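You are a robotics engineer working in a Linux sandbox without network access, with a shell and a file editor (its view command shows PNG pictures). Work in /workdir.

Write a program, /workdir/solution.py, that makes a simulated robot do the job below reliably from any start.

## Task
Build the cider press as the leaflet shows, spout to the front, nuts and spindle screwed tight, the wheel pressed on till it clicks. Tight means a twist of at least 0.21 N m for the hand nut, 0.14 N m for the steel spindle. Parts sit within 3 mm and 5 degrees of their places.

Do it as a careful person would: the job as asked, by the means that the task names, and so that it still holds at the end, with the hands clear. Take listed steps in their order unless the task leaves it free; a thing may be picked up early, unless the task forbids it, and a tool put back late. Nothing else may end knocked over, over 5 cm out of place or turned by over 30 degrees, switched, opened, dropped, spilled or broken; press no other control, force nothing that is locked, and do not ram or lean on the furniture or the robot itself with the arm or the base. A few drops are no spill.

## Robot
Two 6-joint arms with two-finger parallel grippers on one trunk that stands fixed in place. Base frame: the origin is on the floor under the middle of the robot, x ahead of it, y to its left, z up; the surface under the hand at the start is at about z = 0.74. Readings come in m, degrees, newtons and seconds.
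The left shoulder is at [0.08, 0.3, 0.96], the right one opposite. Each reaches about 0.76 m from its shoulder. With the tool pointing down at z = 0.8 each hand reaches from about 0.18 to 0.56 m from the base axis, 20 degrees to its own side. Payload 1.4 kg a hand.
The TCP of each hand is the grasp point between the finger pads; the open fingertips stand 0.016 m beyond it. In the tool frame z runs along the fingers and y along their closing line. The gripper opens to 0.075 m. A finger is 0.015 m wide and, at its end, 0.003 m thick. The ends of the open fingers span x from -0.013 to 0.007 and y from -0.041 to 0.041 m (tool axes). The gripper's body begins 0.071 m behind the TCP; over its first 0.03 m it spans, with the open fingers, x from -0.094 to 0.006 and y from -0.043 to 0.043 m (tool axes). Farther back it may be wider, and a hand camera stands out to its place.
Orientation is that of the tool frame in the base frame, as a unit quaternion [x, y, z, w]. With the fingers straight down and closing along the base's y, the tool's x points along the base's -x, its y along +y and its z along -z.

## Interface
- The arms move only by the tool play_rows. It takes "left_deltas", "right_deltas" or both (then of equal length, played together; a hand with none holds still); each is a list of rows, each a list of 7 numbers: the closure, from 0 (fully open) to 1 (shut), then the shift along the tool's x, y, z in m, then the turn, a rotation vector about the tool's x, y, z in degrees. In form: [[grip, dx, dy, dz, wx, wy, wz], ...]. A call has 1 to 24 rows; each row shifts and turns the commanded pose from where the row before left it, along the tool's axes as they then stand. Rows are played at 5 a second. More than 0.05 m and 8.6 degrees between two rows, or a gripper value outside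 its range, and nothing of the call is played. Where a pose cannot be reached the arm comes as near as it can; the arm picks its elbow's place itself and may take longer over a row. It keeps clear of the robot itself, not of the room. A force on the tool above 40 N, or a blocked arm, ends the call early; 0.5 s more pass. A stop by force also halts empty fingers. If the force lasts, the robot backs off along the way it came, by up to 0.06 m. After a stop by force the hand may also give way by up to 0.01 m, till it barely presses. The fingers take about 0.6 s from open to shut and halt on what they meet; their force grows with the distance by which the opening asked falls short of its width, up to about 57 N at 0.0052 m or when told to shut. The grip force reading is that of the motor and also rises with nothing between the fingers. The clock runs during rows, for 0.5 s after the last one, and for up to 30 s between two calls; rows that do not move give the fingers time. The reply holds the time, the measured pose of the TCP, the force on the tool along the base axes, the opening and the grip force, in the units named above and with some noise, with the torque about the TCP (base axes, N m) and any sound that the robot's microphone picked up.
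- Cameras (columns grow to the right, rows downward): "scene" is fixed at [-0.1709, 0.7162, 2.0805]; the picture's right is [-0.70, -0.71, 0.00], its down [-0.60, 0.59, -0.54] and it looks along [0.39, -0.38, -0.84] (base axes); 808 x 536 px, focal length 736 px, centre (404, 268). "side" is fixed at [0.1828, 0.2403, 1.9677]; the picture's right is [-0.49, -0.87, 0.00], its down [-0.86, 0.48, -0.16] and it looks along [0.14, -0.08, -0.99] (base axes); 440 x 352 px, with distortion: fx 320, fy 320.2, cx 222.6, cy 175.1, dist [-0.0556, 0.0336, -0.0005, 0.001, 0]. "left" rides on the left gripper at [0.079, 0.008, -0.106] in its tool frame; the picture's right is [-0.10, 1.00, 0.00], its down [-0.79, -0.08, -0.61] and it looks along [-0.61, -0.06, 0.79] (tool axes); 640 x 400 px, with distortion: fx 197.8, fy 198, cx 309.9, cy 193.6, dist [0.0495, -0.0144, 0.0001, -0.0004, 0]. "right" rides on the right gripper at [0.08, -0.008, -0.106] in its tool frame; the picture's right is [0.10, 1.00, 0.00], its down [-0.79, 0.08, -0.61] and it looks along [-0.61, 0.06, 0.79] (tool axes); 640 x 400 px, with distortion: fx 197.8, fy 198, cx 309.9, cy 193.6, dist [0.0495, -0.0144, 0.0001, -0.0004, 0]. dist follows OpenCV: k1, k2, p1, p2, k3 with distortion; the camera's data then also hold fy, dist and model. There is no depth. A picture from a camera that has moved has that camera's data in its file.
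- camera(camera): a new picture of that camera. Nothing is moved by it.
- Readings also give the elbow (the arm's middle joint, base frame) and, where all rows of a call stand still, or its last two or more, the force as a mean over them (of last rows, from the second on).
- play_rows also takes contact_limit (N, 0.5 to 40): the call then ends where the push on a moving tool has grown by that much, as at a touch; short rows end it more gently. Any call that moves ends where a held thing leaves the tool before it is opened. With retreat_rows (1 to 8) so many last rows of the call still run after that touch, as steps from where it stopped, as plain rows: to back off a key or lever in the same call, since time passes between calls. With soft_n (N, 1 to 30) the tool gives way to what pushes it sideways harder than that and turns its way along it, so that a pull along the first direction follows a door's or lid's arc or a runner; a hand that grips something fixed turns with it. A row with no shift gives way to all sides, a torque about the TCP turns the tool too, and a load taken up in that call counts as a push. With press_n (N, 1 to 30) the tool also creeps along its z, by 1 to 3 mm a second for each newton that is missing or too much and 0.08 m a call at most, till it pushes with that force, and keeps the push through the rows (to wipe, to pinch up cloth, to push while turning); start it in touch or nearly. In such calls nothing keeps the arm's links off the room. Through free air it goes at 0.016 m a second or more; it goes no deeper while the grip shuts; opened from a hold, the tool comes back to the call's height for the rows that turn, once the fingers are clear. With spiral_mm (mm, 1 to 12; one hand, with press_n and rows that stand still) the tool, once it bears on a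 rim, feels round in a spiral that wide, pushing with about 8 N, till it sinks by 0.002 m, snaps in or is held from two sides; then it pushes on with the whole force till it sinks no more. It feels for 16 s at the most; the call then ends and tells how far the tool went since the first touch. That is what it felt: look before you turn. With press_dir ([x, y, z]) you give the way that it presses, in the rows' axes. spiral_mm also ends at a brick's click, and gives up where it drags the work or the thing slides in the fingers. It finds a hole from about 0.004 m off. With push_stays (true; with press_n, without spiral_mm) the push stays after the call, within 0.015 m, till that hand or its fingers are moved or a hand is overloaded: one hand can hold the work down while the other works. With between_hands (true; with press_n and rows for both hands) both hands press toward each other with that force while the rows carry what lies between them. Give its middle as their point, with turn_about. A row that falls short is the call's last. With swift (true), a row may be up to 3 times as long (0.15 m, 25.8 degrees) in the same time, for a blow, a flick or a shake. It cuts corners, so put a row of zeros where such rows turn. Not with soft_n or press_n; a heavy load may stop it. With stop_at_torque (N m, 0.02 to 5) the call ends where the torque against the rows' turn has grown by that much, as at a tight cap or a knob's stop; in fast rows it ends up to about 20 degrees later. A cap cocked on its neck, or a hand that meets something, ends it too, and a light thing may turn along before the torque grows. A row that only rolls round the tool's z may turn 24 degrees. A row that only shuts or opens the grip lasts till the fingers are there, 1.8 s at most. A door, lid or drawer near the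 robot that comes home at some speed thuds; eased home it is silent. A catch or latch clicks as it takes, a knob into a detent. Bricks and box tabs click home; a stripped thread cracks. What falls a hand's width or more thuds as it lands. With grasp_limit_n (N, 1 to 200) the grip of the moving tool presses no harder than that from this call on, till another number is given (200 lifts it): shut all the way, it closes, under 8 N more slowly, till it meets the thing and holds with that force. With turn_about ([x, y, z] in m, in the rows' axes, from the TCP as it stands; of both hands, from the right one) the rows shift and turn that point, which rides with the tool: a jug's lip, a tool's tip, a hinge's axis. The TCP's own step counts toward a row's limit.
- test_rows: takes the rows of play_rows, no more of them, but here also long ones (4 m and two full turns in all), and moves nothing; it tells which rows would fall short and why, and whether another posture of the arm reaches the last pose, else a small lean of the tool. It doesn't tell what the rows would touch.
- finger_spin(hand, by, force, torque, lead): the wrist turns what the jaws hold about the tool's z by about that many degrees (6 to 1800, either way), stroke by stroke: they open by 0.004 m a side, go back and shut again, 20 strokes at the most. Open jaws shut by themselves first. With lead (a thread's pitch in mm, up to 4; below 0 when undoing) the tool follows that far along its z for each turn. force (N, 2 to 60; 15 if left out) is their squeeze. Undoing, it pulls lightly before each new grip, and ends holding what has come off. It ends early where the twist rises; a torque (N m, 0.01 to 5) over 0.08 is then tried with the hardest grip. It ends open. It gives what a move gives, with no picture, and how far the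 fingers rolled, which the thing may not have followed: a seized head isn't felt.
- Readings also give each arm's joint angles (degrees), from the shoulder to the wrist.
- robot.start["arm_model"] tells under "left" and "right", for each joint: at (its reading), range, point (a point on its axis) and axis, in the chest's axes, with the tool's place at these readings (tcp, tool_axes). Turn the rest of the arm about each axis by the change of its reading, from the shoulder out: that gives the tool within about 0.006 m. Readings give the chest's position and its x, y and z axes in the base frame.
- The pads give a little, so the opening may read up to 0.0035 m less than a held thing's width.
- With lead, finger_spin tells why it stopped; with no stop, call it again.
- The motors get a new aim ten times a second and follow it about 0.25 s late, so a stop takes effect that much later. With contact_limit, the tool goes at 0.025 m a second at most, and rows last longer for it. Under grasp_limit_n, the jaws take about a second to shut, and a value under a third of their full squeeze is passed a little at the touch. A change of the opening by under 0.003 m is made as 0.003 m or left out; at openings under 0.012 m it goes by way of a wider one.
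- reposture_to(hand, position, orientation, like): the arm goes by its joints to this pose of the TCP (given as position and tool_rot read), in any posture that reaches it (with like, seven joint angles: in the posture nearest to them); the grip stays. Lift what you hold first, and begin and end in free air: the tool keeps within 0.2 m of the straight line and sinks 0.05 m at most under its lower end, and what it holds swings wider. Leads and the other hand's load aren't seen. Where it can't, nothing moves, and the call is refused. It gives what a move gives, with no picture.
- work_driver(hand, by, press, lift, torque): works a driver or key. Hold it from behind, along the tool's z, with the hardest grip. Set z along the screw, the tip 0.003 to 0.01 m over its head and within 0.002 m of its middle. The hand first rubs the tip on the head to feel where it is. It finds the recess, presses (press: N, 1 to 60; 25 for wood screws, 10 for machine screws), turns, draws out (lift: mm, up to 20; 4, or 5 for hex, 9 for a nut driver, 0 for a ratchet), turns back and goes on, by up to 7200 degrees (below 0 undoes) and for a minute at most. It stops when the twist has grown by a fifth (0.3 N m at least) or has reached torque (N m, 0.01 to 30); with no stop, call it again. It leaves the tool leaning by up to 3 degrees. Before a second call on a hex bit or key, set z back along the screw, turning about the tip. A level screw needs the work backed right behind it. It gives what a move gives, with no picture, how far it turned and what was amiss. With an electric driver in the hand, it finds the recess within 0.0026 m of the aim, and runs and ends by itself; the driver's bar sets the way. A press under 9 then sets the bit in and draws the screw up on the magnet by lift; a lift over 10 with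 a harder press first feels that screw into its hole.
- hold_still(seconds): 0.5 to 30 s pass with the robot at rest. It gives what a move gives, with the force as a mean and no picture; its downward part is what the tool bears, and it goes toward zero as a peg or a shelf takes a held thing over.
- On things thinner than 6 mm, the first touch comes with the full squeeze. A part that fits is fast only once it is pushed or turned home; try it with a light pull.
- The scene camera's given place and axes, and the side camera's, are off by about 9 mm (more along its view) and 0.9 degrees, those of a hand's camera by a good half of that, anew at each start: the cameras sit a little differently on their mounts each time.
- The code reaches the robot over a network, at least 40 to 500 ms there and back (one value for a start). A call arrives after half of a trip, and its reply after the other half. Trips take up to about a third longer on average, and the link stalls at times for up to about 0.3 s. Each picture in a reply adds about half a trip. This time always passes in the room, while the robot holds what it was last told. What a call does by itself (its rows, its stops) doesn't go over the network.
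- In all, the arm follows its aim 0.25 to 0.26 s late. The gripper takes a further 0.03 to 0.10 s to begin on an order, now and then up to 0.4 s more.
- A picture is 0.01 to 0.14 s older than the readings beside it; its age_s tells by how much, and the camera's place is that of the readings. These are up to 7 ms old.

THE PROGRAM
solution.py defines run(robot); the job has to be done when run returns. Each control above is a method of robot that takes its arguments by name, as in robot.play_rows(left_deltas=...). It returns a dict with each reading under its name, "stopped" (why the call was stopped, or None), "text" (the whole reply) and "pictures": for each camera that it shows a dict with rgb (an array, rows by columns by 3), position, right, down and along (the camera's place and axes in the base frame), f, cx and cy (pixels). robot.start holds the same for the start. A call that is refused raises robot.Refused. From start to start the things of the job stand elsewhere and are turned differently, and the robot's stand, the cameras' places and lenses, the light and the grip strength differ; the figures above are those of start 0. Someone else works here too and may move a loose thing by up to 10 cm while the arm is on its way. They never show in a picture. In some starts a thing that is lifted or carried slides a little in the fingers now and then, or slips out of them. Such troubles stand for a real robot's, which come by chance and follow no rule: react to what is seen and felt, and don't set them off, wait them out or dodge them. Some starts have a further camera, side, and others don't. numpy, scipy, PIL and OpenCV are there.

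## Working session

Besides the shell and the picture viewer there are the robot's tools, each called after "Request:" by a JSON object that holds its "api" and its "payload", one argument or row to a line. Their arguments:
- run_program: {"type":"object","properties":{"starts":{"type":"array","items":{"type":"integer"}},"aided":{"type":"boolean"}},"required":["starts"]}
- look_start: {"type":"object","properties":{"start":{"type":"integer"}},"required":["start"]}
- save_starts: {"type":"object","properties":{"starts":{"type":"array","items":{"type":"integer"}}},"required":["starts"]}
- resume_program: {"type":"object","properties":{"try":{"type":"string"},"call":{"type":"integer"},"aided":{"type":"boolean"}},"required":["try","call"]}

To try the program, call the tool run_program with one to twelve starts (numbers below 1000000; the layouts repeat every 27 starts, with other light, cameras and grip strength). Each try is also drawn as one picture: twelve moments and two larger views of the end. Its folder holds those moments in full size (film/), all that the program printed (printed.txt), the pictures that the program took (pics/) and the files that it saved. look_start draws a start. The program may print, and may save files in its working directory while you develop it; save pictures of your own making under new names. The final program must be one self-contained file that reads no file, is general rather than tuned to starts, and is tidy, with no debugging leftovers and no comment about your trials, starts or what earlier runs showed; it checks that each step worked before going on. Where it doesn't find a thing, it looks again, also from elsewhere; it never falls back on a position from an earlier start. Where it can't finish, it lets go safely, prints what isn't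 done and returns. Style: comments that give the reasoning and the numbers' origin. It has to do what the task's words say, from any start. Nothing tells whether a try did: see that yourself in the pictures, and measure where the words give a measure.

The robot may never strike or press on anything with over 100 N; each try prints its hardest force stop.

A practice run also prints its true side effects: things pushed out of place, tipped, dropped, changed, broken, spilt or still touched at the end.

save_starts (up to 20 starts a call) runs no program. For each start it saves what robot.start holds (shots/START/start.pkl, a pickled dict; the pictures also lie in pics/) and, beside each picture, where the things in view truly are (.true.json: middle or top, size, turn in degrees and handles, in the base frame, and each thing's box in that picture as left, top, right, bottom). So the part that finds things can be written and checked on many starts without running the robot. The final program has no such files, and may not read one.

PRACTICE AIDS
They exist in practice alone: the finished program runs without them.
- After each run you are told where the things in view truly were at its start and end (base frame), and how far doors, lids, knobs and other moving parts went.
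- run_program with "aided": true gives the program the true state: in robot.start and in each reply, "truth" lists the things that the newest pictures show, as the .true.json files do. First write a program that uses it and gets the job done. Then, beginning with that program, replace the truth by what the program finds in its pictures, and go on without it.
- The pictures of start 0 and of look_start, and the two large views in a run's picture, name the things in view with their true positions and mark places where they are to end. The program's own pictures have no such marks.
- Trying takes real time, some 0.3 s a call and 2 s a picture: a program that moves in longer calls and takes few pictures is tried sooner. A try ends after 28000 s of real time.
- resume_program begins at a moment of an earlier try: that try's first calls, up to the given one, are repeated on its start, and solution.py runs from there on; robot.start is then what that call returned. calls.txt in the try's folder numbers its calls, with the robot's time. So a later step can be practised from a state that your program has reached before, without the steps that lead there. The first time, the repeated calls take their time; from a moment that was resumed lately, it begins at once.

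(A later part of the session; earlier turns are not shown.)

```bash
cd /workdir/dev; cat src/60_world.py src/65_search.py src/70_routes.py
```

```text
# --------------------------------------------------------------------------------------
# What is believed about arms and things: one Kalman filter, fed with the edges in pictures.
# --------------------------------------------------------------------------------------

# How far a thing's pose may be off, as a step along and about upright axes through its middle.
SEEN_FROM_AFAR = (0.005, 0.005, 0.0001, 0.05, 0.05, 5)
ROLLING = (0.005, 0.005, 0.003, 8, 8, 8)
NUDGED = (0.002, 0.002, 0, 0, 0, 1.5)
SET_DOWN = (0.002, 0.002, 0.0001, 0.05, 0.05, 3)
SEATED = (0.0006, 0.0006, 0.0004, 0.5, 0.5, 0.8)
# The same in the tool's axes: the pads set the closing line, the rest can slide and swing.
GRIPPED = np.array([0.001, 0.0003, 0.001, 0.6, 2.5, 0.6])
# What a single picture gets wrong about any shape, however many edge points it has.
FIT_ERROR = np.diag(np.array([0.00015, 0.00015, 0.00015, 0.08, 0.08, 0.08]) ** 2)
# Where in its play a link has come to rest after a move, in degrees; it may coast on.
LOOSE = np.array([0.17, 0.03, 0.03, 0.08, 0.17, 0.08])


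class Thing:
    """A thing with its pose, which is given in the tool's axes while an arm holds it."""

    def __init__(self, kind, slot):
        self.kind, self.slot, self.pose, self.holder = kind, slot, None, None
        self.seated = False
        # How many points of its outline the last picture should show, and the share that it did show.
        self.points, self.match = 0, 0.0
        # The share that bears its pose out.  Steel on the grey table shows the fewest edges.
        self.least = 0.35 if kind.shape.stuff[0] == STEEL else 0.45

    def place(self):
        return self.pose if self.holder is None else self.holder.tool() @ self.pose

    def middle(self):
        return apply(self.place(), self.kind.shape.middle)

    def confirmed(self):
        return self.points > 0 and self.match > self.least


class Shot:
    """A hand camera's picture with the robot as it stood."""

    def __init__(self, arm, other):
        self.arm, self.joints, self.width = arm, arm.joints, round(arm.width / MM)
        self.picture = Picture(arm.robot.camera(camera=arm.hand)["pictures"][arm.hand])
        self.other = other.outline()

    def aim(self):
        """Bring the picture's pose up to date with the calibration.  Returns the robot as a scene."""
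        self.picture.pose = self.arm.camera(self.joints)
        return [(hand_shape(self.width), self.arm.tool(self.joints))] + self.other


class World:
    def __init__(self, arms):
        self.arms, self.things, self.rng = arms, [], np.random.default_rng(0)
        self.slots = {arm: np.arange(30) + 30 * k for k, arm in enumerate(arms)}
        self.play_slots = {arm: np.arange(6) + 60 + 6 * k for k, arm in enumerate(arms)}
        self.cov = np.diag(np.r_[ERROR_SPREAD, ERROR_SPREAD, LOOSE, LOOSE] ** 2)
        self.last_joints = {arm: arm.joints for arm in arms}

    def other(self, arm):
        return self.arms[1 - self.arms.index(arm)]

    def all_of(self, kind):
        return [thing for thing in self.things if thing.kind is kind]

    def scene(self, without=()):
        return [(thing.kind.shape, thing.place()) for thing in self.things if thing not in without]

    def add(self, kind, pose, spread, on=None):
        self.things.append(Thing(kind, np.arange(6) + len(self.cov)))
        self.cov = np.pad(self.cov, (0, 6))
        self.put(self.things[-1], pose, spread, on=on)
        return self.things[-1]

    def put(self, thing, pose, spread, holder=None, on=None):
        """Start afresh with a thing's pose: lying, held by an arm, or sitting on another thing."""
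        if thing.holder is not None:
            thing.holder.held = None
        if holder is not None:
            holder.held = thing
        thing.pose, thing.holder = pose, holder
        carry, source = (np.zeros((6, 6)), thing) if on is None else (carry_step(inverse(pose) @ on.pose), on)
        self.cov[thing.slot] = carry @ self.cov[source.slot]
        self.cov[:, thing.slot] = self.cov[:, source.slot] @ carry.T
        self.loosen(thing, spread)

    def loosen(self, thing, spread):
        """Allow for a thing having moved: a held one about the TCP, a lying one about its middle."""
        about = np.eye(4) if thing.holder is not None else shift(*thing.middle())
        carry = carry_step(inverse(thing.pose) @ about) * spread
        self.cov[np.ix_(thing.slot, thing.slot)] += carry @ carry.T

    def anchor(self, thing):
        """From now on measure all places from this fixed thing, since a common error of all does no harm."""
        tie = self.cov[:, thing.slot]
        self.cov -= tie @ np.linalg.solve(tie[thing.slot] + np.diag(np.repeat([1e-9, 1e-4], 3)), tie.T)

    def _forget(self, slot, kept, spread):
        self.cov[slot] *= np.reshape(kept, (-1, 1))
        self.cov[:, slot] *= kept
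        self.cov[slot, slot] += (1 - kept ** 2) * spread ** 2

    def _wander(self, arm, joints):
        """The unexplained rest of an arm's error is forgotten over about 15 degrees of travel, its play at once."""
        turns = np.abs(joints - self.last_joints[arm])
        kept = np.exp(-(size(turns) + 0.3) / 15)
        arm.errors[WANDER] *= kept
        self._forget(self.slots[arm][WANDER], kept, ERROR_SPREAD[WANDER])
        self._forget(self.play_slots[arm], kept * np.exp(-turns / 0.3), LOOSE)

    def _drift(self, arm, place, joints):
        """How each error of an arm moves its tool or camera, as steps in the base frame."""
        nudges = np.vstack([np.zeros(30), np.diag(ERROR_SPREAD * 0.01)])
        poses = place(np.tile(joints, (31, 1)), arm.errors + nudges)
        drift = np.zeros((6, len(self.cov)))
        drift[:, self.slots[arm]] = to_step(poses[1:] @ inverse(poses[0])).T / (ERROR_SPREAD * 0.01)
        drift[:, self.play_slots[arm]] = drift[:, self.slots[arm][ZEROS]]
        return drift

    def _ties(self, shot):
        """For each thing, and last for the fingers: how the filter's numbers move it against the camera."""
        camera = self._drift(shot.arm, shot.arm.camera, shot.joints)
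        tools = {arm: self._drift(arm, arm.tool, shot.joints if arm is shot.arm else arm.joints) for arm in self.arms}
        ties = []
        for thing in self.things:
            ties.append(carry_step(inverse(thing.place())) @ (tools.get(thing.holder, 0) - camera))
            ties[-1][:, thing.slot] += np.eye(6)
        return ties + [carry_step(inverse(shot.arm.tool(shot.joints))) @ (tools[shot.arm] - camera)]

    def _change(self, change, shot):
        latest = shot.joints is shot.arm.joints
        shot.joints = self.last_joints[shot.arm] = shot.joints + change[self.play_slots[shot.arm]]
        shot.arm.joints = shot.joints if latest else shot.arm.joints
        for arm in self.arms:
            arm.errors = arm.errors + change[self.slots[arm]]
        for thing in self.things:
            thing.pose = thing.pose @ from_step(change[thing.slot])

    def steer(self, shot, base):
        """Match the base's plate by its colour while an arm is still too far off for edges.

        Poses are drawn from what the filter allows, then again and again from round the best of them.
        Returns whether wood was found within the plate's outline and none beside it.
        """
        picture, robot = shot.picture, shot.aim()
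        picture.balance(robot)
        wood = (2 * stuff_layers(picture)[WOOD] - 1) * picture.uncovered(robot)
        view, points, signs = inverse(picture.pose) @ base.pose, [], []
        for inward in (-25, -12, -4, 4, 12, 40):
            corners = oblong(inward - PLATE[0], PLATE[0] - inward, inward - PLATE[1], PLATE[1] - inward) * MM
            for one, other in zip(corners, np.roll(corners, 1, 0)):
                # A side that faces the camera ends at the table, the others at the plate's top.
                height = PLATE_TOP * MM * ((inverse(view)[:2, 3] - one) @ (one + other) < 0)
                points += [(*point, height) for point in np.linspace(one, other, 8, endpoint=False)]
                signs += [np.sign(inward)] * 8
        tie = self._ties(shot)[self.things.index(base)]
        allowed = tie @ self.cov @ tie.T
        best = self.rng.multivariate_normal(np.zeros(6), allowed, 100)
        for _ in range(12):
            steps = self.rng.multivariate_normal(best.mean(0), 1.7 * np.cov(best.T), 1000)
            pixels = picture.pixels(apply(view @ from_step(steps), points))
            shown = picture.sample(pixels, wood) * picture.inside(pixels) * signs
            score = shown.mean(1) - 0.004 * (steps @ np.linalg.inv(allowed) * steps).sum(1)
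            best = steps[np.argsort(-score)[:80]]
        if score.max() < 0.55:
            return False
        rough = 2 * np.cov(best.T) + np.diag(np.array([0.001, 0.001, 0.001, 0.3, 0.3, 0.3]) ** 2)
        self._change(self.cov @ tie.T @ np.linalg.solve(allowed + rough, best.mean(0)), shot)
        return True

    def _match(self, shot, index, tie, wider=1):
        allowed = wider ** 2 * (1.5 * tie @ self.cov @ tie.T + 4 * FIT_ERROR)
        return Match(shot.picture, self.scene() + shot.aim(), index, allowed, self.rng)

    def _correct(self, shot, tie, match, error):
        eased = np.linalg.inv(np.eye(6) + match.firm @ error)
        gain = self.cov @ tie.T @ np.linalg.inv(np.eye(6) + eased @ match.firm @ tie @ self.cov @ tie.T) @ eased
        self._change(gain @ match.pull, shot)
        self.cov -= gain @ match.firm @ tie @ self.cov
        self.cov = (self.cov + self.cov.T) / 2

    def absorb(self, shot):
        """Correct arms and things by a picture, the plainest first.  What it does not bear out is left as it is."""
        arm, other = shot.arm, self.other(shot.arm)
        self._wander(arm, shot.joints)
        self._wander(other, other.joints)
        self.last_joints.update({arm: shot.joints, other: other.joints})
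        shot.picture.balance(self.scene() + shot.aim())
        ties = self._ties(shot)
        fingers = self._match(shot, len(self.things), ties[-1])
        if fingers.share > 0.6:
            self._correct(shot, ties[-1], fingers, 9 * FIT_ERROR)
        sizes = [thing.kind.shape.radius / size(thing.middle() - shot.picture.pose[:3, 3]) for thing in self.things]
        for index in sorted(range(len(sizes)), key=lambda k: -sizes[k] * self.things[k].least ** 6):
            thing = self.things[index]
            if sizes[index] < 0.05:
                thing.points = 0
                continue
            match = self._match(shot, index, ties[index])
            if match.points > 30 and match.share < 0.8 and (thing.kind is BASE or thing.holder is arm):
                # The base cannot move, so the arm has; a held part may have slid in the fingers.
                again = self._match(shot, index, ties[index], 3)
                if again.share > max(match.share + 0.15, 0.7):
                    match = again
                    if thing.kind is BASE:
                        self._forget(self.play_slots[arm], np.zeros(6), 2 * LOOSE)
                        self._forget(self.slots[arm][WANDER], np.zeros(6), ERROR_SPREAD[WANDER])
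                    else:
                        self.loosen(thing, 2 * GRIPPED)
            thing.points, thing.match = match.points, match.share
            if thing.confirmed():
                self._correct(shot, ties[index], match, FIT_ERROR)
        shot.aim()

    def look(self, arm):
        shot = Shot(arm, self.other(arm))
        self.absorb(shot)
        return shot
# --------------------------------------------------------------------------------------
# Finding things anywhere on the table, from pictures laid out as if seen from above.
# --------------------------------------------------------------------------------------

CELL = 0.003
# A chart reaches this far beyond where things are sought: half the beam and its surroundings.
RIM = 0.165


def pattern(shape, rest):
    """Points to know a lying shape by: on its upper edges (with their directions), within it, and beside it."""
    corners = apply(rest, shape.corners)
    x, y = np.meshgrid(*(np.arange(corners[:, k].min() - 0.012, corners[:, k].max() + 0.012, 0.0015) for k in (0, 1)),
                       indexing="ij")
    above = shift(z=TABLE_Z + 4)
    rays = unit(np.stack([x, y, np.full(x.shape, -4.0)], -1).reshape(-1, 3))
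    depth = first_hits(above, rays, [(shape, moved(rest, TABLE_Z * UP))])[0]
    height = np.maximum(4 + depth * rays[:, 2], 0).reshape(x.shape).astype(np.float32)
    top = cv2.dilate(height, np.ones((3, 3)))
    slope = [cv2.GaussianBlur(part, (0, 0), 1) for part in np.gradient(height)]
    brink = (top - height > 0.0035) & (np.hypot(*slope) > 0.0005)
    beside = (cv2.dilate(height, np.ones((13, 13))) > 0.002) & (cv2.dilate(height, np.ones((7, 7))) < 0.002)
    rng = np.random.default_rng(0)

    def some(mask, count, *columns):
        return rng.permutation(np.stack([column[mask] for column in columns], 1))[:count]

    within = rng.permutation(apply(rest, shape.cloud))[:20]
    return (some(brink, 130, x, y, top, np.degrees(np.arctan2(slope[1], slope[0]))),
            np.vstack([some(cv2.erode(height, np.ones((3, 3))) > 0.002, 40, x, y, height), within]),
            some(beside, 50, x, y, np.minimum(cv2.dilate(height, np.ones((13, 13))), 0.03) / 2))


class Chart:
    """A stretch of table as several pictures show it, at any height.  Known things are left blank."""

    def __init__(self, shots, known, middle, half):
        self.x, self.y = (np.arange(middle[k] - half[k] - RIM, middle[k] + half[k] + RIM, CELL) for k in (0, 1))
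        self.sources, self.levels = [], {}
        for shot in shots:
            layers = {HIDDEN: shot.picture.uncovered(known + shot.aim()), **stuff_layers(shot.picture)}
            self.sources.append((shot.picture, layers))

    def level(self, stuff, height):
        """At this height: how much each cell looks like the stuff, and the edges there as a doubled angle."""
        height = round(height / 0.005) * 0.005 if height < 0.035 else round(height / 0.015) * 0.015
        if (stuff, height) not in self.levels:
            sums, total = 0, 0.15
            x, y = np.meshgrid(self.x[::4], self.y[::4], indexing="ij")
            for picture, layers in self.sources:
                seen = apply(inverse(picture.pose), np.stack([x, y, np.full(x.shape, TABLE_Z + height)], -1))
                coarse = np.dstack([picture.pixels(seen), (0.3 / size(seen)) ** 3 * (seen[..., 2] > 0.05)])
                fine = cv2.warpAffine(coarse.astype(np.float32), np.eye(2, 3) * 4, (len(self.y), len(self.x)))
                weight = fine[..., 2] * picture.inside(fine[..., :2]) * picture.sample(fine[..., :2], layers[HIDDEN])
                look = picture.sample(fine[..., :2], layers[stuff])
                along_x, along_y = (cv2.Sobel(look, -1, k, 1 - k) / 4 for k in (0, 1))
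                square = along_x ** 2 + along_y ** 2
                edges = np.stack([along_x ** 2 - along_y ** 2, 2 * along_x * along_y]) / (square + 0.08)
                sums = sums + weight * np.vstack([[square / (square + 0.15) if stuff == STEEL else look], edges])
                total = total + weight
            self.levels[stuff, height] = sums / total
        return self.levels[stuff, height]

    def scores(self, shape, rest, yaws):
        """For each yaw, how well a shape that lies in this way matches with its origin at each cell."""
        brink, within, beside = pattern(shape, rest)
        rim = int(RIM / CELL)
        for yaw in yaws:
            score = 0
            for points, share in ((brink, None), (within, 1), (beside, -1)):
                for point, (i, j) in zip(points, np.round(apply(turn_z(yaw), points[:, :3])[:, :2] / CELL).astype(int)):
                    layers = self.level(shape.stuff[0], point[2])[:, rim + i:i - rim, rim + j:j - rim]
                    if share is None:
                        angle = np.radians(2 * (point[3] + yaw))
                        score += layers[1] * float(np.cos(angle) / len(points))
                        score += layers[2] * float(np.sin(angle) / len(points))
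                    else:
                        score += layers[0] * (share / len(points))
            yield score

    def best(self, kind, taken=()):
        """Score and pose of the best match for a kind of thing, off the places that others take up."""
        rim = int(RIM / CELL)
        cells = np.stack(np.meshgrid(self.x[rim:-rim], self.y[rim:-rim], TABLE_Z, indexing="ij"), -1)[:, :, 0]
        barred = np.zeros(cells.shape[:2], np.float32)
        for shape, pose in taken:
            barred += (np.abs(apply(inverse(pose), cells) - shape.middle) < 0.7 * shape.half)[..., :2].all(-1) \
                * (size(cells - apply(pose, shape.middle)) < shape.radius + 0.03)
        sought, best = BOWL if kind is PAN else kind, (-np.inf,)
        for rest in kind.rests:
            period = 360 / sought.turns if rest[2, 2] > 0.99 else 360
            # From one yaw to the next the thing's far end moves by about three cells.
            count = 1 if period <= 360 / ROUND else int(np.ceil(period * kind.shape.radius / 0.5))
            yaws = np.arange(count) * period / count
            for yaw, score in zip(yaws, self.scores(sought.shape, rest, yaws)):
                cell = np.unravel_index((score - barred).argmax(), score.shape)
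                best = max(best, ((score - barred)[cell], yaw, cell, rest), key=lambda match: match[0])
        score, yaw, cell, rest = best
        if kind is PAN:
            # The spout is too small a part of the pan to be matched with the rest.
            yaws = np.arange(0, 360, 3)
            yaw = yaws[np.argmax([spout[cell] for spout in self.scores(SPOUT, rest, yaws)])]
        return score, moved(turn_z(yaw) @ rest, cells[cell])
# --------------------------------------------------------------------------------------
# Keeping clear: of the table, the things, the other arm and the robot's own stand.
# --------------------------------------------------------------------------------------

STAND_FRONT = 0.13


def clearance(arm, joints, opening, scene, extra=0.0, carried=None):
    """For each posture the least free room, as a share of the room wanted there; under 0 is a collision.

    The room wanted grows from 1.5 mm at the fingertips, which the camera watches, to 9 mm at the rest of
    the arm, and is at least `extra`.  `carried` is a shape with its pose in the tool's axes.
    """
    fingers = finger_points(round(opening / MM))
    cloud = np.zeros((0, 3)) if carried is None else apply(carried[1], carried[0].cloud)
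    radii = np.r_[BALLS[:, 4] * MM, fingers[:, 3], np.zeros(len(cloud))]
    wanted = np.r_[np.full(len(BALLS), 9 * MM), 1.5 * MM + 1.2 * fingers[:, 3], np.full(len(cloud), 2 * MM)]
    on_hand = np.r_[BALLS[:, 0] == 6, np.ones(len(radii) - len(BALLS), bool)]
    shares = []
    for chunk in np.array_split(np.arange(len(joints)), 1 + len(joints) // 120):
        links = arm.links(joints[chunk])
        points = np.concatenate([balls_at(links), apply(links[-1], np.vstack([fingers[:, :3], cloud]))], 1)
        room = np.maximum(wanted, np.broadcast_to(extra, len(joints))[chunk, None])
        gaps = np.where(on_hand, np.minimum(points[..., 2] - arm.floor, points[..., 0] - STAND_FRONT), 1)
        for upper in np.flatnonzero(BALLS[:, 0] == 1):
            gaps = np.minimum(gaps, np.where(on_hand, size(points - points[:, [upper]]) - radii[upper], 1))
        flat, within = points.reshape(-1, 3), (radii + 2.5 * room).ravel()
        for shape, pose in scene:
            close = np.flatnonzero(((flat - apply(pose, shape.middle)) ** 2).sum(1) < (shape.radius + within) ** 2)
            if len(close):
                found = shape.distances(apply(inverse(pose), flat[close]), within[close])
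                gaps.ravel()[close] = np.minimum(gaps.ravel()[close], found)
        shares.append(np.minimum((gaps - radii) / room, 2.5).min(1))
    return np.concatenate(shares)


def leaning(place, heading, tilt, roll=0.0):
    """A tool that leans from straight down toward a heading; with roll 0 its camera is underneath."""
    return moved(turn_z(heading) @ turn_y(180 - tilt) @ turn_z(roll), place)


def heading_to(hand, place):
    return np.degrees(np.arctan2(*(place - shoulder(hand)[:3, 3])[..., 1::-1].T))


def travel(one, other):
    """Rough measure of the way between two postures, in tens of degrees of a large joint."""
    return size((one - other) * [1, 1, 1, 0.5, 0.5, 0.35]) / 10


def route(arm, goal, scene, opening, rng):
    """Postures that lead to the goal with 15 mm to spare, less only near the two ends."""
    carried = None if arm.held is None else (arm.held.kind.shape, arm.held.pose)
    ends = np.array([arm.joints, goal])
    tools = arm.tool(ends)
    least = np.minimum(clearance(arm, ends, opening, scene, carried=carried) - 0.1, 0.9)

    def is_free(one, other):
        joints = np.linspace(one, other, 4 + int(7 * travel(one, other)))
        steps = to_step((inverse(tools)[:, None] @ arm.tool(joints)).reshape(-1, 4, 4))
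        away = (size(steps[:, :3]) + 0.002 * size(steps[:, 3:])).reshape(2, -1)
        needed = np.minimum(least[:, None] + 15 * np.maximum(away - 0.02, 0), 0.9).min(0)
        extra = np.clip(0.25 * away.min(0), 0, 0.015)
        return all((clearance(arm, joints[k::3], opening, scene, extra[k::3], carried) > needed[k::3]).all()
                   for k in range(3))

    stops = []
    for tool in tools:
        inward = -unit((tool[:3, 3] - shoulder(arm.hand)[:3, 3]) * [1, 1, 0])
        for way in (inward, -tool[:3, 2], np.array([-1.0, 0, 0])):
            stops += [moved(tool, up * UP + back * way) for up, back in
                      ((0.05, 0), (0.13, 0), (0.02, 0.07), (0.07, 0.06), (0.16, 0.08), (0.04, 0.16), (0.22, 0.15))
                      if back or way is inward]
    blend = ends[0] + rng.random((30, 1)) * (ends[1] - ends[0])
    raised = blend + rng.normal([0, -22, 8, 0, 0, 0], [8, 14, 18, 18, 12, 12], (30, 6))
    nodes = np.vstack([arm.joints_to(np.array(stops)), raised])
    nodes = nodes[np.isfinite(strain(nodes))]
    nodes = np.vstack([ends, nodes[clearance(arm, nodes, opening, scene, 0.01, carried) > 0.9]])
    # Shortest way first; a leg is checked only when it is about to be used.
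    queue, before = [(0.0, 0.0, 0, 0)], {}
    for _ in range(1500):
        if not queue:
            break
        _, cost, node, last = heapq.heappop(queue)
        if node in before or (node and not is_free(nodes[last], nodes[node])):
            continue
        before[node] = last
        if node == 1:
            path = [1]
            while before[path[-1]]:
                path.append(before[path[-1]])
            return nodes[path[::-1]]
        for k in set(range(len(nodes))) - set(before):
            further = cost + travel(nodes[node], nodes[k]) + 0.5
            heapq.heappush(queue, (further + 2 * travel(nodes[k], goal), further, k, node))
    raise Trouble(f"no free way was found for the {arm.hand} arm")


def viewpoint(arm, target, distance, scene, rng, unlike=(), extra=0.025):
    """A free posture from which the camera sees the target unhidden, unlike the given postures if it can be."""
    count = 500
    # The fingers hide the lower half of the picture; its free part lies round this ray in the tool's axes.
    rays = unit(np.c_[np.full(count, -0.2), rng.uniform(-0.35, 0.35, count), np.ones(count)])
    ahead = arm.mount[:3, 3] + rays * distance * rng.uniform(0.85, 1.2, (count, 1))
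    tools = leaning(target, heading_to(arm.hand, target) + rng.uniform(-70, 70, count), rng.uniform(-15, 65, count),
                    rng.uniform(-95, 95, count)) @ shift(*-ahead.T)
    joints = arm.joints_to(tools)
    cost = strain(joints) + 0.1 * travel(joints, arm.joints) + 0.02 * lean_of(tools @ turn_x(180))
    for seen in unlike:
        cost = cost + 4 * np.exp(-travel(joints, seen) / 3)
    best = np.argsort(cost)[:min(np.isfinite(cost).sum(), 120)]
    if len(best):
        carried = None if arm.held is None else (arm.held.kind.shape, arm.held.pose)
        for k in best[clearance(arm, joints[best], arm.opening, scene, extra, carried) > 1]:
            eye = arm.camera(joints[k])[:3, 3]
            sight = target - eye
            if first_hits(shift(*eye), unit(sight)[None], scene)[0][0] > size(sight) - 0.03:
                return joints[k]
    return None
```

```bash
cd /workdir/dev; cat src/75_holds.py src/80_survey.py src/85_handling.py
```

```text
# --------------------------------------------------------------------------------------
# Choosing how to hold a part.  Upright the tool reaches only 0.49 m, so it has to lean, and it
# can lean only about the closing line.  A hold must suit both ends of the part's way.
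# --------------------------------------------------------------------------------------

# A hand comes in along its fingers from this far.
STANDOFF = 0.04
# A part is carried to this far above where it meets its seat.
ABOVE = 0.012
# Above this cost a way is cramped enough to be worth setting the part down for another hold.
AWKWARD = 7.0


@functools.cache
def holds_of(kind):
    """Every way to hold a kind of part: the grip of each, and the tool's pose in the part's frame."""
    turns = (turn_y(np.arange(0, 360, 3))[:, None] @ turn_z(np.array([0, 180]))).reshape(-1, 4, 4)
    return np.repeat(kind.grips, len(turns)), np.concatenate([grip.pose @ turns @ shift(z=-grip.depth) for grip in kind.grips])


def lean_cost(tools):
    """The more a tool leans, the longer is the lever of a downward push on its soft wrist."""
    return 0.3 * (lean_of(tools @ turn_x(180)) / 45) ** 2


def effort(arm, kind, tools, grips, pose, rise, scene, enough=0.55):
    """Cost of each tool pose at a part that has this pose: coming in, backing off, and lifting by `rise`."""
    cost = lean_cost(tools) + [grip.cost / 2 for grip in grips]
    hardest, least = np.zeros(len(tools)), np.full(len(tools), np.inf)
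    for back, up in ((0, 0), (STANDOFF, 0), (0, rise), (STANDOFF / 2, 0), (0, rise / 2)):
        left = np.flatnonzero(np.isfinite(hardest) & (least > enough))
        if not len(left):
            break
        joints = arm.joints_to(moved(tools[left] @ shift(z=-back), up * UP))
        hardest[left] = np.maximum(hardest[left], strain(joints))
        for grip in set(grips[left]):
            own = np.isfinite(hardest[left]) & (grips[left] == grip)
            if own.any():
                room = clearance(arm, joints[own], grip.width if up else grip.opening,
                                 scene + [(kind.shape, pose)] * (not up))
                least[left[own]] = np.minimum(least[left[own]], room)
    return np.where(least > enough, cost + hardest + 2 * np.maximum(1.6 - least, 0) ** 2, np.inf)


class Site:
    """A pose at which an arm takes or leaves a part, with the cost and the tool's best pose for each hold."""

    def __init__(self, arm, kind, pose, rise, scene, chosen=None):
        grips, holds = holds_of(kind)
        self.arm, self.pose, self.rise = arm, pose, rise
        tools = (pose @ kind.alike)[:, None] @ holds
        # The calibration shifts the joints by a few degrees at most, so the plain model can sort out the rest.
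        plain = joints_for(arm.hand, tools)
        worth = ((plain > LOW - 2) & (plain < HIGH + 2)).all(-1) & (plain[..., 2] > STRAIGHT + 0.1)
        turn, hold = np.nonzero(worth if chosen is None else worth & chosen)
        costs = np.full(worth.shape, np.inf)
        costs[turn, hold] = effort(arm, kind, tools[turn, hold], grips[hold], pose, rise, scene)
        self.cost, self.turn = costs.min(0), costs.argmin(0)
# --------------------------------------------------------------------------------------
# Getting about, and getting to know the table.
# --------------------------------------------------------------------------------------


class Missing(Trouble):
    def __init__(self, thing):
        super().__init__(f"the {thing.kind.name} is not where it was")
        self.thing = thing


class Bench:
    def __init__(self, robot):
        self.arms = [Arm(robot, hand) for hand in SIDE]
        self.world = World(self.arms)
        self.rng = np.random.default_rng(0)
        # All that is taken for granted of the base: it stands somewhere within reach, about square to the robot.
        self.base = self.world.add(BASE, shift(0.57, 0.05, TABLE_Z), (0.08, 0.14, 0.0001, 0.01, 0.01, 8))

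    def look(self, arm):
        return self.world.look(arm)

    def obstacles(self, arm, without=()):
        return self.world.scene([arm.held, *without]) + self.world.other(arm).outline()

    def go(self, arm, joints, opening=None):
        opening = arm.opening if opening is None else opening
        stops = route(arm, joints, self.obstacles(arm), max(opening, arm.width) if arm.held is None else arm.width,
                      self.rng)
        arm.follow(stops, 1.0 if arm.held is None else 0.7, opening=opening)

    def park(self, arm):
        """High up and out to the arm's own side, where it is in nobody's way or view."""
        rest = np.array([52 * SIDE[arm.hand], -8, 85, 55, 0, 0])
        if travel(arm.joints, rest) > 0.5:
            self.go(arm, rest)

    def view(self, arm, target, distance, unlike=()):
        """A picture of a place, or None if this arm cannot see it."""
        for farther in (1, 1.2, 1.45):
            joints = viewpoint(arm, np.asarray(target), distance * farther, self.obstacles(arm), self.rng, unlike)
            if joints is not None:
                self.go(arm, joints, WIDEST if arm.held is None else None)
                return Shot(arm, self.world.other(arm))
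        return None

    def calibrate(self, arm):
        """Learn an arm's errors from the fixed base, seen in postures as unlike as can be."""
        # The base is still bare, so a picture counts only if it shows nearly all the edges that it should.
        shots, good, usual, self.base.least = [], 0, self.base.least, 0.72
        for _ in range(14):
            target = self.base.pose[:3, 3] + self.rng.normal(0, 0.03 if good else 0.06, 3) * [1, 1, 0]
            shot = self.view(arm, target, 0.43 if good < 2 else 0.38, [shot.joints for shot in shots])
            if shot is not None:
                shots.append(shot)
                if good >= 3 or self.world.steer(shot, self.base):
                    self.world.absorb(shot)
                    good += self.base.confirmed()
            if good == 5:
                self.base.least = usual
                return shots
        raise Trouble(f"the {arm.hand} camera did not find the base")

    def look_over(self, arm, reaches, distance, unlike=()):
        """Pictures of the arm's own half of the table, at these (ahead, aside) from the base."""
        shots = []
        for ahead, aside in reaches:
            target = self.base.pose[:3, 3] + [ahead, aside * SIDE[arm.hand], 0]
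            shot = self.view(arm, target, distance, unlike)
            if shot is not None:
                self.world.absorb(shot)
                shots.append(shot)
        return shots

    def add(self, kind, pose):
        if kind is FULL_RACK:
            rack = self.world.add(RACK, pose, SEEN_FROM_AFAR)
            for slot in RACK_SLOTS:
                self.world.add(STAVE, pose @ shift(*slot[:3, 3] * MM), SEATED, on=rack)
        else:
            self.world.add(kind, pose, ROLLING if kind is SPINDLE else SEEN_FROM_AFAR)

    def table_outline(self):
        """What is surely table: all that lies between the things.  The spindle may have rolled over the edge."""
        corners = [apply(thing.pose, thing.kind.shape.corners) for thing in self.world.things if thing.kind is not SPINDLE]
        return ConvexHull(np.vstack(corners)[:, :2]).equations

    def survey(self):
        shots = []
        for arm in self.arms:
            # Back and up is free: the arm came from there, and the rods stand farther out.
            arm.pin(moved(arm.read, (-0.04, 0, 0.11)))
        self.park(self.arms[1])
        for arm in self.arms:
            shots += self.calibrate(arm)
            shots += self.look_over(arm, ((-0.17, 0.05), (-0.13, 0.27), (0.1, 0.25), (0.05, 0.47), (-0.13, 0.47)), 0.37)
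            self.park(arm)
        self.world.anchor(self.base)
        # Steel is grey like the table and known only by edges, so it is sought when the rest can be left out.
        for kinds in ((FULL_RACK, BEAM, HOOP, RING, RAM, WHEEL, CUP, NUT, NUT), (PAN,), (SPINDLE,)):
            chart = Chart(shots, self.world.scene(), self.base.pose[:3, 3] - (0.03, 0, 0), (0.26, 0.64))
            for kind in kinds:
                self.add(kind, chart.best(kind, self.world.scene())[1])
            for shot in shots:
                self.world.absorb(shot)
        for arm in self.arms:
            arm.floor = TABLE_Z
        self.table = self.table_outline()
        return shots
# --------------------------------------------------------------------------------------
# Taking parts and setting them into their seats.
# --------------------------------------------------------------------------------------

# How far a part that has been let go may be off its seat, if it has caught on something.
ASKEW = (0.002, 0.002, 0.003, 2, 2, 2)


class Seat:
    """A part's place on another thing.

    The two first meet when the part is `entry` mm over that place.  From `free` mm over it the part is
    guided well enough to slide home by its weight.  It has to come in within `within` mm.
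    """

    def __init__(self, on, pose, entry, within, free=0):
        self.on, self.relative = on, pose
        self.entry, self.within, self.free = entry * MM, within * MM, free * MM

    def pose(self, height=0.0):
        return moved(self.on.pose @ self.relative, height * UP)

    def site(self, arm, kind, scene, chosen=None):
        return Site(arm, kind, self.pose(self.free), self.entry - self.free + ABOVE, scene, chosen)

    def misfit(self, thing):
        """The step from the seat to the thing, in the turn in which it is nearest."""
        steps = to_step(inverse(self.pose() @ thing.kind.alike) @ thing.place())
        return steps[size(steps[:, 3:]).argmin()]


class Handler(Bench):
    def take(self, thing, site, hold):
        """Grip a thing in the given way, lift it, and see how it sits between the fingers."""
        arm, giver, kind = site.arm, thing.holder, thing.kind
        grips, holds = holds_of(kind)
        grip, turn = grips[hold], kind.alike[site.turn[hold]]

        def tool(back):
            return thing.place() @ turn @ holds[hold] @ shift(z=-back)

        if giver is None:
            self.park(self.world.other(arm))
        self.go(arm, arm.joints_to(tool(STANDOFF)), grip.opening)
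        if giver is None:
            self.world.loosen(thing, NUDGED)
        self.look(arm)
        if not thing.confirmed():
            raise Missing(thing)
        for back in (0.02, 0):
            arm.follow(arm.line(tool(back)), 0.5)
            arm.settle(tool(back), 0.0012)
            self.look(arm)
        arm.settle(tool(0), 0.0008)
        arm.set_fingers(0)
        if not -0.0045 < arm.width - grip.width < 0.0035:
            raise Trouble(f"the fingers closed to {arm.width / MM:.0f} mm on the {kind.name}")
        # The pads bring the gripped faces square to the closing line and to its middle.
        faces = inverse(arm.tool()) @ thing.place() @ turn @ grip.pose
        square = from_step(np.r_[0, 0, 0, np.degrees(np.cross(faces[:3, 1], [0, np.sign(faces[1, 1]), 0]))])
        faces = moved(square @ moved(faces, -faces[:3, 3]), faces[:3, 3] * [1, 0, 1])
        self.world.put(thing, faces @ inverse(turn @ grip.pose), GRIPPED, holder=arm)
        arm.grip = grip
        if giver is None:
            arm.follow(arm.line(moved(arm.tool(), site.rise * UP)), 0.3, free=False)
        else:
            self.back_off(giver)
        self.look(arm)

    def back_off(self, arm):
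        arm.set_fingers(arm.grip.opening)
        arm.follow(arm.line(arm.tool() @ shift(z=-STANDOFF)), 0.5)

    def carry_to(self, thing, seat):
        """Carry a held thing to above its seat, in the best of the turns in which it fits there."""
        arm, kind = thing.holder, thing.kind
        tools = seat.pose(seat.free) @ kind.alike @ inverse(thing.pose)
        rise = seat.entry - seat.free + ABOVE
        self.park(self.world.other(arm))
        cost = effort(arm, kind, tools, np.repeat(arm.grip, len(tools)), seat.pose(seat.free), rise, self.obstacles(arm), 0.1)
        if not np.isfinite(cost.min()):
            raise Trouble(f"the {kind.name} cannot be brought to its place as it is held")
        seat.relative = seat.relative @ kind.alike[cost.argmin()]
        self.go(arm, arm.joints_to(moved(tools[cost.argmin()], rise * UP)))
        self.world.loosen(thing, GRIPPED)

    def hover(self, thing, entry, within):
        """Bring a held thing to where the shoulder alone will lower it to this pose, till a picture shows it there."""
        arm = thing.holder
        for attempt in range(6):
            self.look(arm)
            foot = thing.pose[:3, 3]
            tool = arm.raised(entry() @ inverse(thing.pose), foot, 0.0055)
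            if not arm.settle(tool, within * (1 + 0.15 * attempt), foot, 0.0022):
                return

    def enter(self, thing, seat, down_to):
        """One try to lower a held thing into its seat."""
        arm = thing.holder
        # The ends of a slot have no lead-in.  So a stave goes in by its far corner and then slides to that end.
        side = np.sign((thing.place()[:3, 3] - arm.links()[3][:3, 3]) @ seat.pose()[:3, 0]) * (thing.kind is STAVE)

        def way(aside, lean, height):
            return seat.pose(height) @ shift(side * aside) @ turn_y(side * lean)

        self.hover(thing, lambda: way(-0.002, 2.5, seat.entry - 0.001), seat.within)
        self.report("hover", thing, seat)
        dip = seat.pose(seat.entry - 0.001)[2, 3] - thing.place()[2, 3]
        stops = [arm.raised(arm.tool(), thing.pose[:3, 3], dip), way(0.0007, 2, seat.entry - 0.004) @ inverse(thing.pose),
                 way(0, 0, down_to) @ inverse(thing.pose)]
        for start, stop in zip([arm.tool()] + stops, stops):
            arm.follow(arm.line(stop, start), 0.08, free=False)
            self.report("down", thing, seat)

    def insert(self, thing, seat):
        """Get a held thing into its seat; where it catches, lift it and aim anew."""
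        arm = thing.holder
        for _ in range(7):
            self.enter(thing, seat, seat.free - 0.002)
            self.world.loosen(thing, GRIPPED / 2)
            self.look(arm)
            self.report("look", thing, seat)
            off = seat.misfit(thing)
            if off[2] < (seat.free + min(seat.entry, 0.016)) / 2 - 0.001 and size(off[:2]) < 0.004:
                return
            arm.follow(arm.line(moved(arm.tool(), max(seat.entry + 0.007 - off[2], 0.004) * UP)), 0.15, free=False)
            self.world.loosen(thing, GRIPPED)
        raise Trouble(f"the {thing.kind.name} did not go into its seat")

    def let_go(self, thing, seat):
        """Open the hand, draw it back, and see that the thing sits as it should."""
        arm = thing.holder
        self.world.put(thing, seat.pose(), ASKEW, on=seat.on)
        self.back_off(arm)
        self.look(arm)
        self.report("left", thing, seat, arm)
```

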